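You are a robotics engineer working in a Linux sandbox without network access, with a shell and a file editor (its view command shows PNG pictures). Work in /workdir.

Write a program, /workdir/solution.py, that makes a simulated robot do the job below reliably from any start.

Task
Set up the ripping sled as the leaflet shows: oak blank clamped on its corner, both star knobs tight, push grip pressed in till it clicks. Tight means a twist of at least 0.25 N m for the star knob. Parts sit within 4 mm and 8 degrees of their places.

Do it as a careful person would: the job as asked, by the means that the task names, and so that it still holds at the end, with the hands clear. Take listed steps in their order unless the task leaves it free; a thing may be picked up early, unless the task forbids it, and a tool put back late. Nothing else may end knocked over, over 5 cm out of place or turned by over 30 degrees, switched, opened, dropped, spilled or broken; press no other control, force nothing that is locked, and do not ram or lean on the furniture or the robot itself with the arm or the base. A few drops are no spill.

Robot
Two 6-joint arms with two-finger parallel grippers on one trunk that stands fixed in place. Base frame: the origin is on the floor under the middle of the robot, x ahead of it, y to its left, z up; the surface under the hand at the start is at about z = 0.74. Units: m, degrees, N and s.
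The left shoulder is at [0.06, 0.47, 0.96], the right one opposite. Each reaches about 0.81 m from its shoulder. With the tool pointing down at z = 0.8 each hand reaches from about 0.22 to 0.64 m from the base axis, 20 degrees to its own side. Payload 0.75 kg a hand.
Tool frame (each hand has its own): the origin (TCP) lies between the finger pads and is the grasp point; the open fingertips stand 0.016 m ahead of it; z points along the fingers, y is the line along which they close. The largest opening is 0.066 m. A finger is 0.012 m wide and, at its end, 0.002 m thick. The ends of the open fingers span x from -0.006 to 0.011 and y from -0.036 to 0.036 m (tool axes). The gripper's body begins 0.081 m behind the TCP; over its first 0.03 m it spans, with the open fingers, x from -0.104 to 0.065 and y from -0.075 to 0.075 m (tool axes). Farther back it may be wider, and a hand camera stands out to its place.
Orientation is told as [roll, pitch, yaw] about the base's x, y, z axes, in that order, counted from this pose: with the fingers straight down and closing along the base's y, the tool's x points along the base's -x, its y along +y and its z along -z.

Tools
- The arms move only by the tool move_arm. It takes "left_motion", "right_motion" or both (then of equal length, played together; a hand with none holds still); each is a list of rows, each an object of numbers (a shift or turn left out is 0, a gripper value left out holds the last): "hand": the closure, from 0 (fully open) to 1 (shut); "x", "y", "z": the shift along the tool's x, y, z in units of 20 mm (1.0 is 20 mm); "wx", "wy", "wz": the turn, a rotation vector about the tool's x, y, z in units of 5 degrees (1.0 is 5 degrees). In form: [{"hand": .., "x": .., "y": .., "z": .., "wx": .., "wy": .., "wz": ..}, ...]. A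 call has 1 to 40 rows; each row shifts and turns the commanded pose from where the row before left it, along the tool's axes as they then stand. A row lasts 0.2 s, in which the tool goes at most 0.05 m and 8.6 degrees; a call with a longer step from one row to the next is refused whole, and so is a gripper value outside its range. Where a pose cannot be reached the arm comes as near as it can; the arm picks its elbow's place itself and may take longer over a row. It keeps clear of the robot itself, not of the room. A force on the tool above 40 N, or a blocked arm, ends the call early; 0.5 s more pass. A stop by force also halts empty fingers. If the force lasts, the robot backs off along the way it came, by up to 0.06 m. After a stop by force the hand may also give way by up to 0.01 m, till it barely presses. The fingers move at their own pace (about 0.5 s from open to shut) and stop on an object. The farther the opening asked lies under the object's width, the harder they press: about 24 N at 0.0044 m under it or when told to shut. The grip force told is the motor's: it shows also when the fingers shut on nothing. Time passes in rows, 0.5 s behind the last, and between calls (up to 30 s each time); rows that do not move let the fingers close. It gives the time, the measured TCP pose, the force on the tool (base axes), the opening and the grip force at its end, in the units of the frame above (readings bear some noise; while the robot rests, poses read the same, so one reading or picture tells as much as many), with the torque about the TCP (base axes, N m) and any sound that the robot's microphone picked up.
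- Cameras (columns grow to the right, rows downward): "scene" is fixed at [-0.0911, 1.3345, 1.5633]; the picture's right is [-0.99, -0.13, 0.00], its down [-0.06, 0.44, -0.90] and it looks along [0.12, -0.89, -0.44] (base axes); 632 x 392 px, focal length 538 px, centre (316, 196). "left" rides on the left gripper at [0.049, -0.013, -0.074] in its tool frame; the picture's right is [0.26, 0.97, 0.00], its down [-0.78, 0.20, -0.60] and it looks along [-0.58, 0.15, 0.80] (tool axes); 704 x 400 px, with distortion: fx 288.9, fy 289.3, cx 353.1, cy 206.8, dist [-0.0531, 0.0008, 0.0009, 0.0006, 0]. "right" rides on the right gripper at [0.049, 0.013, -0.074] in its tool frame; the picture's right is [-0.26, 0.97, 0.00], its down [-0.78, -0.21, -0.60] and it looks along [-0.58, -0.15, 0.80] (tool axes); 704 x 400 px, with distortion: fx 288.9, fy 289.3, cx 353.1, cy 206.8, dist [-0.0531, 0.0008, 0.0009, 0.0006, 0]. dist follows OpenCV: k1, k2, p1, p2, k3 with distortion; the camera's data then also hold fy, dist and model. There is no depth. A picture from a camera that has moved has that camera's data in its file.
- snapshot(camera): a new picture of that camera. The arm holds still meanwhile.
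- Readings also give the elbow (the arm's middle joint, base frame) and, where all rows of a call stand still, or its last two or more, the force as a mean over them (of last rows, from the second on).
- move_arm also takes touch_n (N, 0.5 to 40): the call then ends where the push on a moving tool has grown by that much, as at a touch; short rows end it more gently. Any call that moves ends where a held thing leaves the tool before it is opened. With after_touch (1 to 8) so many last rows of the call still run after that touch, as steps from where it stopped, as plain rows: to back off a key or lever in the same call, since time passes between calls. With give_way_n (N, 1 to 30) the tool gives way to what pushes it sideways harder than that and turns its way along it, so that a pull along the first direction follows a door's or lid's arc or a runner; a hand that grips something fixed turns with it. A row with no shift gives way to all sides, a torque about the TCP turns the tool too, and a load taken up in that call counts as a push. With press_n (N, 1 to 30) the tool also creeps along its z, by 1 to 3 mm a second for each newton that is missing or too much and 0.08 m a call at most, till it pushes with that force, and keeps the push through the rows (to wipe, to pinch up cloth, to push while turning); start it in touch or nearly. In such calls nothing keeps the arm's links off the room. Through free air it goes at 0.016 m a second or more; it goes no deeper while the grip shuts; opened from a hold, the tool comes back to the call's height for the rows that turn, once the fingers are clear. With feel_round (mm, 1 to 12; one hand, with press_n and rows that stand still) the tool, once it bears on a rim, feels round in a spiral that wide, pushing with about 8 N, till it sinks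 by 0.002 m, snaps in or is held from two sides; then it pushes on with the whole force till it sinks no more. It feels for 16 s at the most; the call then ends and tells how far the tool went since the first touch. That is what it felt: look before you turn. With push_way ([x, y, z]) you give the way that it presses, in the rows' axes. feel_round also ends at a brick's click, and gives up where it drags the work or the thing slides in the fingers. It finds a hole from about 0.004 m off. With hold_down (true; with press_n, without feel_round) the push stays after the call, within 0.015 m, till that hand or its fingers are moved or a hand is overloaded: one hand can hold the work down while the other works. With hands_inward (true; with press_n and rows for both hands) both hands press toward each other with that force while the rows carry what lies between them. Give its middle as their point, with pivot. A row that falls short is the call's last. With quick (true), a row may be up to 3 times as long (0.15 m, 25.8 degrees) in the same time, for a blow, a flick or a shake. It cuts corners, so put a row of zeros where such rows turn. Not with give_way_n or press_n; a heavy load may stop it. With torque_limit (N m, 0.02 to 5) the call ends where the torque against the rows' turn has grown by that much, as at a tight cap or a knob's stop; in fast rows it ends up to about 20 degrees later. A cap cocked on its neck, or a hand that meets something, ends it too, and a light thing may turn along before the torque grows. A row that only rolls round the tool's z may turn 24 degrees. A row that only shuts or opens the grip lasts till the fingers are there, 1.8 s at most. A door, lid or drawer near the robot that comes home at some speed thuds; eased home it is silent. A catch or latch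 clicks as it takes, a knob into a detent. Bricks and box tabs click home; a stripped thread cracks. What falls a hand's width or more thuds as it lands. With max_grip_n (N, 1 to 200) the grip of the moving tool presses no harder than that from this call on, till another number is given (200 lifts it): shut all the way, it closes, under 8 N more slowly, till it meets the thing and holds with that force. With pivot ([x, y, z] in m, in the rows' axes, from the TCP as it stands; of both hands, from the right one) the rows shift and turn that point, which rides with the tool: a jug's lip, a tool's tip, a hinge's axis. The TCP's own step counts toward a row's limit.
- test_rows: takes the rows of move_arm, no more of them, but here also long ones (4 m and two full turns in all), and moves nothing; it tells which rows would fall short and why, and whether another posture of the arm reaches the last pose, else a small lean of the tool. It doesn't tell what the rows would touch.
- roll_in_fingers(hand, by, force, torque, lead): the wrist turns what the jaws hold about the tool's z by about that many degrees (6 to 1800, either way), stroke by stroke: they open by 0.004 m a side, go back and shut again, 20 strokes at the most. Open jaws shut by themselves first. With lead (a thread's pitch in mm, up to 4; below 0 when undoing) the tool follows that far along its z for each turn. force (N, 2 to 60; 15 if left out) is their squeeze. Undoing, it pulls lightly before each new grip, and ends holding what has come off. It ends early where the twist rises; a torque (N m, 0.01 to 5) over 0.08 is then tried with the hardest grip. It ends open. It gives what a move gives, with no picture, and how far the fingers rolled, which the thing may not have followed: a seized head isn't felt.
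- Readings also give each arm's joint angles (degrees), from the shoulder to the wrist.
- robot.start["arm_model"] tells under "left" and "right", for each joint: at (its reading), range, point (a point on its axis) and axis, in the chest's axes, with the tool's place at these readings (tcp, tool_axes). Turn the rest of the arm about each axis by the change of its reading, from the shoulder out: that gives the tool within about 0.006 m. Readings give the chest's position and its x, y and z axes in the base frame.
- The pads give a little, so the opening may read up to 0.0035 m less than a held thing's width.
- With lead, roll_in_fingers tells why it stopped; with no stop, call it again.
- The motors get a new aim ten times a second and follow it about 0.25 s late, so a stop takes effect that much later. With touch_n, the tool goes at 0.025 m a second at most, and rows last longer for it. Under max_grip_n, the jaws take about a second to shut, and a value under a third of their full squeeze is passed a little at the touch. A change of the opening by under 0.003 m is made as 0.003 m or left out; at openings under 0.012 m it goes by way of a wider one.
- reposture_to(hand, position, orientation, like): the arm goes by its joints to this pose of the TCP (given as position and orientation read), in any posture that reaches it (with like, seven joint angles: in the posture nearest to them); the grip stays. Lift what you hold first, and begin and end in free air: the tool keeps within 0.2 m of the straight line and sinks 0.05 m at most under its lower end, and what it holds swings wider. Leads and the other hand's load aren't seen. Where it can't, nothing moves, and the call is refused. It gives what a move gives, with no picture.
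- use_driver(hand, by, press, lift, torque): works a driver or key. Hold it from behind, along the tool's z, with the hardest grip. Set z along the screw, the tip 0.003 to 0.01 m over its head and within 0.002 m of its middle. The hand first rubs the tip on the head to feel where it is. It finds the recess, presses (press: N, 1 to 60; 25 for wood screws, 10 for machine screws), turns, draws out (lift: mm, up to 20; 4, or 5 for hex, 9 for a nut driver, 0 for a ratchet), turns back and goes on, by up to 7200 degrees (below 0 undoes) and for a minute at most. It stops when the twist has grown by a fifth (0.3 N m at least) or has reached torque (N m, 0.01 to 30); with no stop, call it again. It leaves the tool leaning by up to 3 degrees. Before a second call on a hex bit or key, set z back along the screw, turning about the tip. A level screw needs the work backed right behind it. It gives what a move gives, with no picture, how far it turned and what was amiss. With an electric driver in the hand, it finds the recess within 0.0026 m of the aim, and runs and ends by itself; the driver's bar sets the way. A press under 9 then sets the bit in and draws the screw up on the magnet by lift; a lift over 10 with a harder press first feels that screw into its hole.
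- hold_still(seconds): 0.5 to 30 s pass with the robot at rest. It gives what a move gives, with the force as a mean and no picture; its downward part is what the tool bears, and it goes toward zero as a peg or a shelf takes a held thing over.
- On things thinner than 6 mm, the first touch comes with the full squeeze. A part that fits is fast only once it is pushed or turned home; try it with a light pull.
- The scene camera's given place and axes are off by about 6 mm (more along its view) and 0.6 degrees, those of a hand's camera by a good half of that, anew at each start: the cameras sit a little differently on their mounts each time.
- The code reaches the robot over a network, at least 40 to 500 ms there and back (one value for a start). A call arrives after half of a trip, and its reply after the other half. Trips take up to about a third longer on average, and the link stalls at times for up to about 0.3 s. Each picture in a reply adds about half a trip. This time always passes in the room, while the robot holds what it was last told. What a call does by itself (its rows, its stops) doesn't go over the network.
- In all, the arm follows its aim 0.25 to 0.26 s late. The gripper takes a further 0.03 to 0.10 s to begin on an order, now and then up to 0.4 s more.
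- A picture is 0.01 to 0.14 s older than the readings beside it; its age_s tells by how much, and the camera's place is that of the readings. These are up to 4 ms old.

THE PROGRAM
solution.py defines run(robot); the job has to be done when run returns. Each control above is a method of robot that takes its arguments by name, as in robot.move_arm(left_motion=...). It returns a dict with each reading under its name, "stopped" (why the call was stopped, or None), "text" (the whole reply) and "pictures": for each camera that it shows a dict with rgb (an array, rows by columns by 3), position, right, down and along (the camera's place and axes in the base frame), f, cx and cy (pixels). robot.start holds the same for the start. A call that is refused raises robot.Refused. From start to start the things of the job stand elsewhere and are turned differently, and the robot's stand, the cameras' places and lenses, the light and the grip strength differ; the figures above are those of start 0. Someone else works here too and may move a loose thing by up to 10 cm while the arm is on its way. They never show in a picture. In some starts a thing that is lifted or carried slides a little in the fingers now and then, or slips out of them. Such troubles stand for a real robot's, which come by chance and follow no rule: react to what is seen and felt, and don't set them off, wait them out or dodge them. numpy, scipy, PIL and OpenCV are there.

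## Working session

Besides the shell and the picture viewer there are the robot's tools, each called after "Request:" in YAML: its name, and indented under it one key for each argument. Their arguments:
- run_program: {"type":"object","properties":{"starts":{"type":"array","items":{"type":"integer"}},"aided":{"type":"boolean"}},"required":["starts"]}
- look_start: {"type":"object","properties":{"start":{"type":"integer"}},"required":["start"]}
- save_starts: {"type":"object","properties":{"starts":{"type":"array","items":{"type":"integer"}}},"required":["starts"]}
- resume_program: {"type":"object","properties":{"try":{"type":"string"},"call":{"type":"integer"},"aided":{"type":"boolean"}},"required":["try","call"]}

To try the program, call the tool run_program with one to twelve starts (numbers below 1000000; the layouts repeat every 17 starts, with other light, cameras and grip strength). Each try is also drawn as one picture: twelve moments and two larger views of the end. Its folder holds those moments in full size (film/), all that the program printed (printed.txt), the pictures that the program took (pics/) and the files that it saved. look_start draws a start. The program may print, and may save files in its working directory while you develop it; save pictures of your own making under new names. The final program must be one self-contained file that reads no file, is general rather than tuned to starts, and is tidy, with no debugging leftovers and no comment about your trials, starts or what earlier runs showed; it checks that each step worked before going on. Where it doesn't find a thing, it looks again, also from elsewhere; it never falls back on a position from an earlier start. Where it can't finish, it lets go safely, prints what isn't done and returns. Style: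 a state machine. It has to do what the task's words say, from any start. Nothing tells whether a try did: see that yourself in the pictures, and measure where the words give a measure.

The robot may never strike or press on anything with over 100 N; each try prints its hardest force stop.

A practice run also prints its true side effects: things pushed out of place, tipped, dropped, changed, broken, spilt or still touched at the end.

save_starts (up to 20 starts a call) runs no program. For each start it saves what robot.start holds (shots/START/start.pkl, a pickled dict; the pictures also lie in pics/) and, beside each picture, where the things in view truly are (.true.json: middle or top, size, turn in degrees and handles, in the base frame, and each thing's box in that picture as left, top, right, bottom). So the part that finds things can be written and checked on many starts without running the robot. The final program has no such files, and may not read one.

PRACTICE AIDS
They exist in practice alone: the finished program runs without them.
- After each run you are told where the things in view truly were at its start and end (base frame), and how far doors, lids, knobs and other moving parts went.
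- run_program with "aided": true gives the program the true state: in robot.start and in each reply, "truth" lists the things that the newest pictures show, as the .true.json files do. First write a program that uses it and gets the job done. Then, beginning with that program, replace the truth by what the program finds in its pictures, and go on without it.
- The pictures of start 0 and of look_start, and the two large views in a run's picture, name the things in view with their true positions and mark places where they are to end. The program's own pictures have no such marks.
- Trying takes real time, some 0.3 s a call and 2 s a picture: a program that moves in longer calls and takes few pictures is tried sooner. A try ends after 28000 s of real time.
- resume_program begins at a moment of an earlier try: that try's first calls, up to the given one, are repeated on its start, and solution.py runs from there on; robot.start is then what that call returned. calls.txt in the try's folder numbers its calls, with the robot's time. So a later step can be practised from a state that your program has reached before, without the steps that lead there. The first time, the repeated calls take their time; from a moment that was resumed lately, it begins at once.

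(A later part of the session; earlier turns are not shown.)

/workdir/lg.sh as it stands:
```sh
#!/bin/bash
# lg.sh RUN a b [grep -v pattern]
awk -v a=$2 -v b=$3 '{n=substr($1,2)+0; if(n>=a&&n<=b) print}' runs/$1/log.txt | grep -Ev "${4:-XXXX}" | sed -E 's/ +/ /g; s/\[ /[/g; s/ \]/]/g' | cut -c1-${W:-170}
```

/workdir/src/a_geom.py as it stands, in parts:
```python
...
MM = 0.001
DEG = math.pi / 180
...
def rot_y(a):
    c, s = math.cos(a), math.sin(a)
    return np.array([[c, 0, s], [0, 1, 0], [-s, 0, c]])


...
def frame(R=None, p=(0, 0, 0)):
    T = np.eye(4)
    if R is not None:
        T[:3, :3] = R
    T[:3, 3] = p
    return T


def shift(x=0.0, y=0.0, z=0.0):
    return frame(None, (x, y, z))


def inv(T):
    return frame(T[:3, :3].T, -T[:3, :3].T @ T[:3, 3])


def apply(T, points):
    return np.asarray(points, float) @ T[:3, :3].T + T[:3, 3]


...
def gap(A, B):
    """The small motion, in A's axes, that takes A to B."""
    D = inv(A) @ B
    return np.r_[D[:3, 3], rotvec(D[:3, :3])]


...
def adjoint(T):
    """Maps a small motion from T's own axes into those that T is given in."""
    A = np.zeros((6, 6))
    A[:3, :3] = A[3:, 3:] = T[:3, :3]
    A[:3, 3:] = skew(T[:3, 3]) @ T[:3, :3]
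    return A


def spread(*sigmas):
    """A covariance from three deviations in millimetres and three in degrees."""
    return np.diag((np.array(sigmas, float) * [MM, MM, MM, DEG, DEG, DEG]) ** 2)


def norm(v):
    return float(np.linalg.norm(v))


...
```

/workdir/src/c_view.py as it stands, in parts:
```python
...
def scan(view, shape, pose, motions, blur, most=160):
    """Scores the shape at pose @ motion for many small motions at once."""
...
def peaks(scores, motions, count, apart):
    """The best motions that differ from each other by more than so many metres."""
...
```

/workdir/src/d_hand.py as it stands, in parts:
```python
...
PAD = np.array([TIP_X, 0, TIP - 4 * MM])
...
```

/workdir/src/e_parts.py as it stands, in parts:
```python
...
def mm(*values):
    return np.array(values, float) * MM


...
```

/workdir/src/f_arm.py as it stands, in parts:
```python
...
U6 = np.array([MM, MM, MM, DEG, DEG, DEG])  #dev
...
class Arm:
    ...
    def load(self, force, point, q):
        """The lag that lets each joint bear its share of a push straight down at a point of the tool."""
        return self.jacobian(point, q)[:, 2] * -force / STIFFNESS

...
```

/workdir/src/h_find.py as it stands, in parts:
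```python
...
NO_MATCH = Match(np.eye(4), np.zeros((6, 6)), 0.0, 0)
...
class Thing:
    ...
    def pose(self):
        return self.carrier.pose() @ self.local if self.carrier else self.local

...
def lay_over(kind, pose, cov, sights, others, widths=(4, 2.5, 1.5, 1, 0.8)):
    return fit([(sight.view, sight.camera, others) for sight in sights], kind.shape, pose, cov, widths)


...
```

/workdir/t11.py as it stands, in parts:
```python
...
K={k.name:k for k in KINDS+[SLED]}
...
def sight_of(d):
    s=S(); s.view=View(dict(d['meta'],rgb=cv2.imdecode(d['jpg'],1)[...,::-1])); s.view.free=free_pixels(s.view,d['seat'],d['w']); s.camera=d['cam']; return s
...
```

```bash
cd /workdir; cat > t12.py <<'E'
from t11 import *
import collections
rng=np.random.default_rng(0)
def ev(m): return m.count*(m.score-0.35)
def cands(kind,prior,local,s,others):
    pad=inv(local)@shift(*PAD); cov=adjoint(pad)@spread(1.2,.6,1.2,2,5,2)@adjoint(pad).T
    slides=np.array([pad@frame(rot_y(a*DEG),mm(x,0,z))@inv(pad) for a in range(-30,31,6) for x in range(-9,10,3) for z in range(-6,13,3)])
    scores=scan(s.view,kind.shape,inv(s.camera)@prior,slides,11,100)
    ms=[lay_over(kind,prior@sl,cov,[s],others,(6,4,2,1.2,.8,.8)) for sl in [np.eye(4)]+peaks(scores,slides,3,4*MM)]
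    return ms,pad
for run in sys.argv[1:]:
  log=pickle.load(open('runs/'+run+'/log.pkl','rb'))
  for d in log['pics']:
    if d['tag'] not in('fix','behold') or not d['items'] or d['items'][0][0]=='sled': continue
    kind=K[d['items'][0][0]]; s=sight_of(d); padp=apply(d['tool'],PAD)
    j=min((i for i,(k,T) in enumerate(d['things']) if k==kind.name),key=lambda i:norm(apply(d['things'][i][1],kind.middle)-padp))
    prior=d['things'][j][1]; others=[(K[k].shape,T) for i,(k,T) in enumerate(d['things']) if i!=j]
    ms,pad=cands(kind,prior,inv(d['tool'])@prior,s,others); t=ms[0]
    far=[m for m in ms[1:] if np.abs(apply(m.pose,kind.cloud)-apply(t.pose,kind.cloud)).max()>2.5*MM]
    a=max(far,key=ev,default=NO_MATCH)
    if ev(a)>0.8*ev(t) or t.score<.6: print(run[-1],d['n'],kind.name,f"{t.score:.2f} {t.count} ev {ev(t):.0f}",(gap(prior@pad,t.pose@pad)/U6).round(0),f"| {a.score:.2f} {a.count} ev {ev(a):.0f}",(gap(prior@pad,a.pose@pad)/U6).round(0))
E
./py t12.py 020_start2 020_start7 020_start9 | sed -E 's/ +/ /g; s/\[ /[/g; s/ \]/]/g; s/\. / /g; s/\.\]/]/g;s/-0/0/g'
```

```text
2 176 end stop 0.65 113 ev 34 [-1 0 0 1 -3 0] | 0.64 138 ev 41 [-7 0 9 0 38 -1]
2 178 end stop 0.68 115 ev 38 [1 1 0 -1 4 0] | 0.63 121 ev 34 [-3 0 5 0 10 0]
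2 306 blank 0.75 131 ev 52 [0 0 0 0 0 0] | 0.75 195 ev 78 [3 0 0 0 -1 0]
2 308 blank 0.87 204 ev 106 [-1 0 0 0 0 0] | 0.84 216 ev 106 [-10 0 0 0 0 0]
2 326 blank 0.91 171 ev 96 [0 0 2 0 0 0] | 0.84 181 ev 89 [-7 0 0 0 1 0]
2 405 clamp bar 0.76 200 ev 81 [0 0 0 0 0 0] | 0.67 209 ev 66 [-2 0 2 -2 -1 0]
2 431 washer 0.82 75 ev 35 [0 0 0 0 0 0] | 0.78 77 ev 33 [-1 0 3 0 -5 0]
2 467 washer 0.77 65 ev 27 [0 0 0 0 2 0] | 0.69 67 ev 23 [3 1 -5 1 10 0]
7 167 vee block 0.69 140 ev 47 [0 0 0 0 0 0] | 0.78 140 ev 60 [-7 0 7 0 0 0]
7 169 vee block 0.68 140 ev 46 [0 0 0 0 0 0] | 0.84 140 ev 68 [-7 0 7 1 0 1]
7 210 vee block 0.59 176 ev 42 [0 0 0 0 0 0] | 0.44 184 ev 17 [10 0 -4 -1 -6 0]
7 229 end stop 0.74 127 ev 49 [-1 0 1 1 1 1] | 0.66 127 ev 40 [-2 0 5 1 1 1]
7 239 end stop 0.55 102 ev 21 [0 0 0 0 1 0] | 0.54 99 ev 19 [6 0 -7 0 -16 -1]
7 256 end stop 0.55 139 ev 28 [0 0 0 0 0 -2] | 0.69 92 ev 31 [3 0 -5 0 -4 1]
7 292 end stop 0.49 130 ev 18 [0 0 0 0 0 0] | 0.41 136 ev 8 [0 -1 6 -1 1 2]
7 300 end stop 0.48 107 ev 14 [0 0 0 0 0 0] | 0.48 91 ev 12 [6 0 -6 0 -16 0]
7 317 push grip 0.87 48 ev 25 [0 0 -1 0 0 0] | 0.75 51 ev 21 [-3 0 3 1 -1 1]
7 319 push grip 0.85 49 ev 24 [0 0 0 0 0 0] | 0.82 50 ev 24 [-3 0 3 0 0 0]
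7 337 push grip 0.82 52 ev 25 [0 0 0 0 0 0] | 0.83 52 ev 25 [-3 0 3 0 0 0]
7 339 push grip 0.87 52 ev 27 [0 0 0 0 0 0] | 0.82 52 ev 24 [-3 0 3 0 0 0]
7 425 heel post 0.75 134 ev 53 [0 0 0 0 0 0] | 0.60 178 ev 44 [6 -1 8 2 23 1]
7 445 blank 0.93 125 ev 73 [-1 0 0 1 0 0] | 0.88 118 ev 63 [5 0 -2 1 0 0]
7 447 blank 0.92 126 ev 72 [0 0 0 0 0 0] | 0.87 203 ev 106 [-9 0 0 -1 0 0]
7 449 blank 0.94 193 ev 113 [-1 0 0 -1 0 0] | 0.88 199 ev 105 [-6 0 2 -1 0 0]
7 451 blank 0.93 194 ev 113 [0 0 0 0 0 0] | 0.88 201 ev 107 [-9 0 0 0 0 0]
7 467 blank 0.86 126 ev 64 [1 0 1 0 -1 0] | 0.78 180 ev 77 [-9 0 -5 0 5 0]
7 498 blank 0.80 196 ev 87 [0 0 0 -4 0 0] | 0.79 198 ev 87 [-7 0 1 -4 1 0]
7 500 blank 0.74 192 ev 74 [0 0 0 0 0 0] | 0.69 202 ev 70 [-6 0 0 0 0 0]
7 517 blank 0.66 124 ev 38 [-1 1 0 1 0 0] | 0.76 189 ev 78 [2 0 1 1 -1 0]
7 540 blank 0.80 194 ev 87 [0 0 1 -3 1 0] | 0.84 186 ev 91 [-3 0 1 -3 1 0]
7 553 blank 0.78 183 ev 79 [0 0 0 0 1 0] | 0.78 180 ev 78 [-4 0 0 0 0 0]
7 580 blank 0.87 190 ev 99 [0 0 2 3 -1 0] | 0.80 203 ev 91 [-10 0 -5 3 3 0]
7 582 blank 0.89 195 ev 104 [-1 1 2 -2 -1 0] | 0.91 201 ev 113 [-9 1 2 -2 1 0]
7 605 blank 0.80 127 ev 57 [-1 0 0 0 -3 0] | 0.87 192 ev 99 [-4 0 -2 0 -1 0]
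7 628 blank 0.82 126 ev 59 [-1 0 0 0 0 0] | 0.94 201 ev 119 [-5 1 3 0 0 0]
7 630 blank 0.95 201 ev 121 [1 0 0 0 0 0] | 0.91 209 ev 117 [-7 0 2 0 1 0]
7 632 blank 0.90 131 ev 72 [1 0 1 0 -1 0] | 0.91 208 ev 117 [-6 0 3 0 0 0]
7 650 blank 0.87 132 ev 69 [0 0 0 -1 0 -1] | 0.90 137 ev 76 [-9 0 3 -1 1 0]
7 673 blank 0.69 190 ev 65 [0 0 1 -2 0 1] | 0.67 197 ev 62 [-9 1 3 -1 0 0]
7 675 blank 0.76 191 ev 78 [0 0 1 0 0 0] | 0.76 195 ev 80 [-6 0 3 0 0 0]
7 691 blank 0.83 188 ev 90 [0 -1 0 3 0 -1] | 0.82 194 ev 91 [3 -1 -1 3 0 -1]
7 717 blank 0.89 83 ev 45 [0 0 -1 0 0 -1] | 0.87 84 ev 43 [6 0 2 -1 0 -1]
7 719 blank 0.70 90 ev 31 [0 0 1 1 3 0] | 0.75 89 ev 35 [-10 0 -2 1 2 0]
7 748 blank 0.80 148 ev 66 [0 0 0 0 -4 0] | 0.80 146 ev 65 [-9 0 -5 0 -4 0]
7 774 blank 0.76 77 ev 32 [0 0 0 1 -1 0] | 0.65 133 ev 40 [9 0 7 0 -3 -1]
7 776 blank 0.71 83 ev 30 [0 0 1 -1 3 0] | 0.71 143 ev 51 [-4 0 1 -3 1 -2]
7 792 blank 0.73 82 ev 32 [0 0 0 0 -1 0] | 0.66 137 ev 42 [-6 0 -2 0 -1 0]
7 818 blank 0.78 108 ev 46 [-1 0 1 -1 0 0] | 0.80 174 ev 78 [-9 0 0 0 0 0]
7 820 blank 0.71 107 ev 39 [0 0 0 1 0 -1] | 0.82 171 ev 80 [-5 0 0 0 1 0]
7 822 blank 0.79 111 ev 49 [0 0 1 0 -1 0] | 0.82 109 ev 51 [3 0 1 0 -2 0]
7 835 blank 0.83 113 ev 54 [0 0 0 0 1 0] | 0.77 143 ev 60 [7 0 0 0 -1 0]
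7 867 blank 0.65 189 ev 56 [1 0 1 0 -1 0] | 0.82 196 ev 92 [-3 0 1 0 0 0]
7 869 blank 0.83 128 ev 61 [0 0 0 0 0 0] | 0.83 203 ev 97 [-10 0 0 0 0 0]
7 910 blank 0.79 193 ev 86 [0 0 1 -3 1 0] | 0.80 192 ev 87 [3 0 1 -3 1 0]
7 912 blank 0.87 193 ev 101 [0 -1 2 3 -1 0] | 0.79 197 ev 88 [3 -1 -2 3 1 0]
7 923 blank 0.86 194 ev 100 [0 -1 1 3 1 0] | 0.87 193 ev 100 [3 -1 1 3 0 0]
9 159 end stop 0.50 134 ev 20 [0 0 0 0 0 2] | 0.47 136 ev 17 [0 -1 5 -1 1 2]
9 172 end stop 0.53 107 ev 19 [-1 -1 0 2 -2 1] | 0.52 86 ev 15 [3 0 3 0 -17 0]
9 280 heel post 0.58 121 ev 28 [0 0 0 -1 0 0] | 0.38 119 ev 4 [-5 -1 -2 1 -9 0]
9 315 heel post 0.81 145 ev 67 [1 0 -1 0 0 0] | 0.73 165 ev 63 [4 -2 1 4 6 2]
9 328 heel post 0.58 140 ev 32 [-1 0 2 -1 0 -1] | 0.54 132 ev 25 [-3 0 6 -1 -1 0]
9 349 blank 0.84 197 ev 97 [0 0 2 -2 0 0] | 0.85 214 ev 108 [-5 -1 3 1 0 0]
9 351 blank 0.80 199 ev 90 [0 0 2 0 -1 0] | 0.78 204 ev 88 [-6 0 1 0 -1 0]
9 364 blank 0.83 192 ev 93 [-2 -1 1 3 0 0] | 0.87 181 ev 94 [-6 -1 1 3 1 0]
9 386 blank 0.83 197 ev 95 [-1 0 1 -2 0 0] | 0.80 200 ev 90 [-6 0 1 -2 0 0]
9 388 blank 0.85 202 ev 102 [-1 0 0 0 0 0] | 0.86 207 ev 105 [-9 0 1 0 0 0]
9 408 blank 0.70 207 ev 72 [0 0 -2 0 4 0] | 0.83 192 ev 92 [1 0 0 0 8 0]
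9 412 blank 0.89 206 ev 112 [-1 0 -1 0 1 0] | 0.85 216 ev 108 [-9 0 -1 0 1 0]
9 414 blank 0.88 209 ev 110 [0 0 0 0 0 0] | 0.84 215 ev 106 [-5 0 0 0 1 0]
9 416 blank 0.87 206 ev 108 [-1 0 0 0 0 0] | 0.88 199 ev 106 [2 0 1 0 -1 0]
9 437 blank 0.82 178 ev 85 [0 0 1 0 2 0] | 0.76 173 ev 72 [7 0 0 0 1 0]
9 474 blank 0.79 197 ev 87 [0 0 1 -1 0 0] | 0.83 209 ev 100 [-7 -1 1 1 0 0]
9 519 blank 0.78 125 ev 53 [0 0 1 1 0 0] | 0.78 132 ev 57 [-4 1 4 0 -1 0]
9 533 blank 0.83 127 ev 61 [1 0 1 0 2 1] | 0.85 175 ev 87 [5 0 0 1 1 1]
9 557 blank 0.79 197 ev 86 [-1 0 1 -2 0 0] | 0.86 213 ev 109 [-3 -1 2 2 0 -1]
9 559 blank 0.83 137 ev 66 [0 0 1 -1 0 0] | 0.83 217 ev 104 [-6 0 2 0 -1 0]
9 576 blank 0.87 128 ev 66 [0 0 0 0 2 1] | 0.82 167 ev 79 [4 0 -1 -1 2 1]
9 596 clamp bar 0.70 235 ev 82 [1 0 0 1 0 1] | 0.70 241 ev 84 [0 1 4 0 3 0]
9 667 clamp bar 0.59 199 ev 48 [0 0 1 1 -1 0] | 0.00 0 ev 0 [383 109 875 0 -1 -1]
9 685 washer 0.70 77 ev 27 [3 0 1 0 -2 0] | 0.64 78 ev 22 [1 -1 4 0 -8 0]
```

```bash
cd /workdir; ./lg.sh 020_start7 100 180 "lower|askew|sled 0|roamed" | cut -c1-140; ./lg.sh 020_start7 440 530 "askew|sled 0|roamed|behold|locate" | cut -c1-140 | sed -E 's/(lower \[[^]]*\]).*/\1/'
```

```text
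[103] settled [1.1 -1. 0.7] opening 52.00
[104] grip 35.20 of 36.00 tool moved [-0.7 -1.1 0.4 0.3 -0.1 0.4]
[105] CARRY t 194
[108] behold vee block 0.80 143 [0. -0. 0.1 0. 0.7 -0.1] [0.72, 0.72, 0.72, 0.72]
[108] SET_DOWN t 205
[116] set down [-1.8 -0.4 0.1 -0.5 1. -0.3]
[119] CHOOSE t 222
[119] PLAN vee block [350.2 -126.6 753.7] right tilt 0 > 0 pad [0. 0. 15.] cost 0.41 to [461.7 -95.6 751.8]
[119] FETCH t 222
[123] locate vee block 0.79 248 [-0.1 -0.5 -0.3 0. 0.1 -0.2]
[126] locate vee block 0.41 496 [-0. -0. -0.4 0. 0.1 -0.]
[126] TROUBLE the vee block isn't where it was
[126] RECOVER t 234
[128] CHOOSE t 236
[128] SEEK t 236
[135] found vee block 0.69 [294.9 -195.8 753.4] lying 0
[135] CHOOSE t 247
[135] PLAN vee block [294.9 -195.8 753.4] right tilt 0 > 0 pad [0. 0. 15.] cost 0.41 to [461.7 -95.6 751.8]
[135] FETCH t 247
[138] locate vee block 0.80 248 [0.5 -0.1 -0.2 0. 0. 0.1]
[141] locate vee block 0.77 496 [0. -0.1 -0.2 0.1 -0. -0.1]
[144] settled [0.7 0.2 -0.1] opening 60.00
[145] grip 35.20 of 36.00 tool moved [0.8 0.6 0. 0.1 0.1 -0.3]
[146] CARRY t 262
[148] behold vee block 0.72 201 [0. 0. -0.4 -0.3 -0.1 0.4] [0.67, 0.67, 0.65, 0.67]
[148] INSERT t 267
[150] behold vee block 0.71 200 [0.1 -0. -0.1 -0.1 0.1 -0.1] [0.66, 0.66, 0.66, 0.34]
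[157] lined up [-0.9 -0.7 0.4]
[161] felt: stopped in row 3 (right hand): it sank and bears again, or is held from two sides; the commanded pose is now t
[162] felt [-0.6 -0.3 -0.1]
[163] behold vee block 0.70 140 [-9.9 -0.4 -8.4 -0.8 44.7 -2.] [0.57, 0.57, 0.63, 0.31]
[163] NOT IN [-10.6 0. 7.6] [0.9 44.7 1.7]
[165] CARRY t 290
[167] behold vee block 0.69 140 [0.1 -0.2 -0.2 0.1 -0.1 -0.1] [0.62, 0.49, 0.5, 0.44]
[167] PLAN vee block [430. -110. 817.9] right tilt 34 ~ 46 pad [-1.7 0.5 1.4] cost 14.41 to [339.5 -139.5 762.8]
[167] CARRY t 292
[169] behold vee block 0.84 140 [-7.1 -0.1 7.2 1.1 0.1 0.9] [0.61, 0.75, 0.75, 0.66]
[169] PLAN vee block [357.8 -126.5 822.] right tilt 39 ~ 45 pad [-11.9 0.6 1.5] cost 15.12 to [339.4 -103.9 762.8]
[169] CARRY t 301
[171] behold vee block 0.76 199 [10.8 0.7 12.9 0.7 -44.4 0.7] [0.62, 0.7, 0.38, 0.62]
[171] PLAN vee block [346.2 -77.6 839.2] right tilt 55 ~ 0 pad [-1.1 -0. 14.4] cost 5.07 to [350. -125. 738.8]
[171] CARRY t 310
[173] behold vee block 0.83 199 [-0. -0. 0.1 -0.2 -0.5 -0.1] [0.77, 0.77, 0.77, 0.77]
[173] SET_DOWN t 319
[175] TROUBLE move_arm was refused: row 1 steps farther than a row can; nothing moved
[175] RECOVER t 324
[178] CARRY t 328
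[180] behold vee block 0.84 200 [-0.2 0. 0. 0.1 -0.1 -0.] [0.78, 0.78, 0.78, 0.78]
[180] SET_DOWN t 330
[441] settled [-0.5 0.4 0.6] opening 53.90
[442] grip 29.40 of 30.00 tool moved [-1. 0.2 0.1 -0.2 0.2 0.3]
[443] CARRY t 739
[445] PLAN blank [460. -22.8 865.6] left tilt 44 > 46 pad [-0.4 -0.3 -0.] cost 2.29 to [443.7 -26.3 788.8]
[445] CARRY t 742
[447] INSERT t 744
[459] lined up [-0.3 0.3 -0.4]
[460] lower [-0.8 -2. 27.6]
[461] lower [-1.6 -3.3 20.9]
[462] lower [-2.2 -2.6 14.]
[464] lower [-1.5 -4.5 13.1]
[465] felt: None
[466] felt [-12.4 1. -0.9]
[467] IN [-11.5 1.6 -1.7] [-0.9 2. -0.7]
[470] CHECK t 777
[474] SEATED? blank 0.32 453 [0.6 0.6 -0.5 0.1 -0.3 0.5] free 0.40 [-12.5 2.5 5.2 -0.4 5. 0.2]
[474] TROUBLE the blank isn't where it was
[474] RECOVER t 782
[476] CHOOSE t 784
[476] SEEK t 784
[484] found blank 0.63 [394.8 -21.1 755.2] lying 0
[484] CHOOSE t 799
[484] PLAN blank [394.8 -21.1 755.2] right tilt 3 > 45 pad [0. 0. 0.] cost 2.16 to [460.7 -25.8 788.8]
[484] FETCH t 799
[494] settled [0.5 0.4 0.1] opening 49.90
[495] grip 29.60 of 30.00 tool moved [-0.2 -0.3 -0.1 0.1 -0.3 0.1]
[496] CARRY t 821
[498] INSERT t 827
[507] lined up [1.1 1.6 1.4]
[508] lower [-1.1 -1. 25.9]
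[509] lower [-1.3 -0.8 20.1]
[510] lower [-1.4 -1.2 14.]
[511] lower [-0.4 -1. 11.2]
[512] lower [1.6 -0.4 9.6]
[513] lower [3.2 -0. 8.2]
[514] lower [3.8 0.2 6.3]
[516] lower [4. 1.5 5.7]
[517] IN [4.8 -0.4 4.9] [-1.2 1.5 0.3]
[520] CHECK t 855
[524] SEATED? blank 0.40 441 [0.4 0.1 0.4 0.1 3.1 0.2] free 0.77 [-4. -0.1 0.5 -0.3 13.2 -0.]
[524] TROUBLE the blank isn't in its seat
[524] RECOVER t 860
[526] CHOOSE t 862
[526] PLAN blank [463.3 -26. 791.9] right tilt 58 > 45 pad [0. 0. 0.] cost 5.79 to [460.8 -26.1 788.8]
[526] FETCH t 862
```

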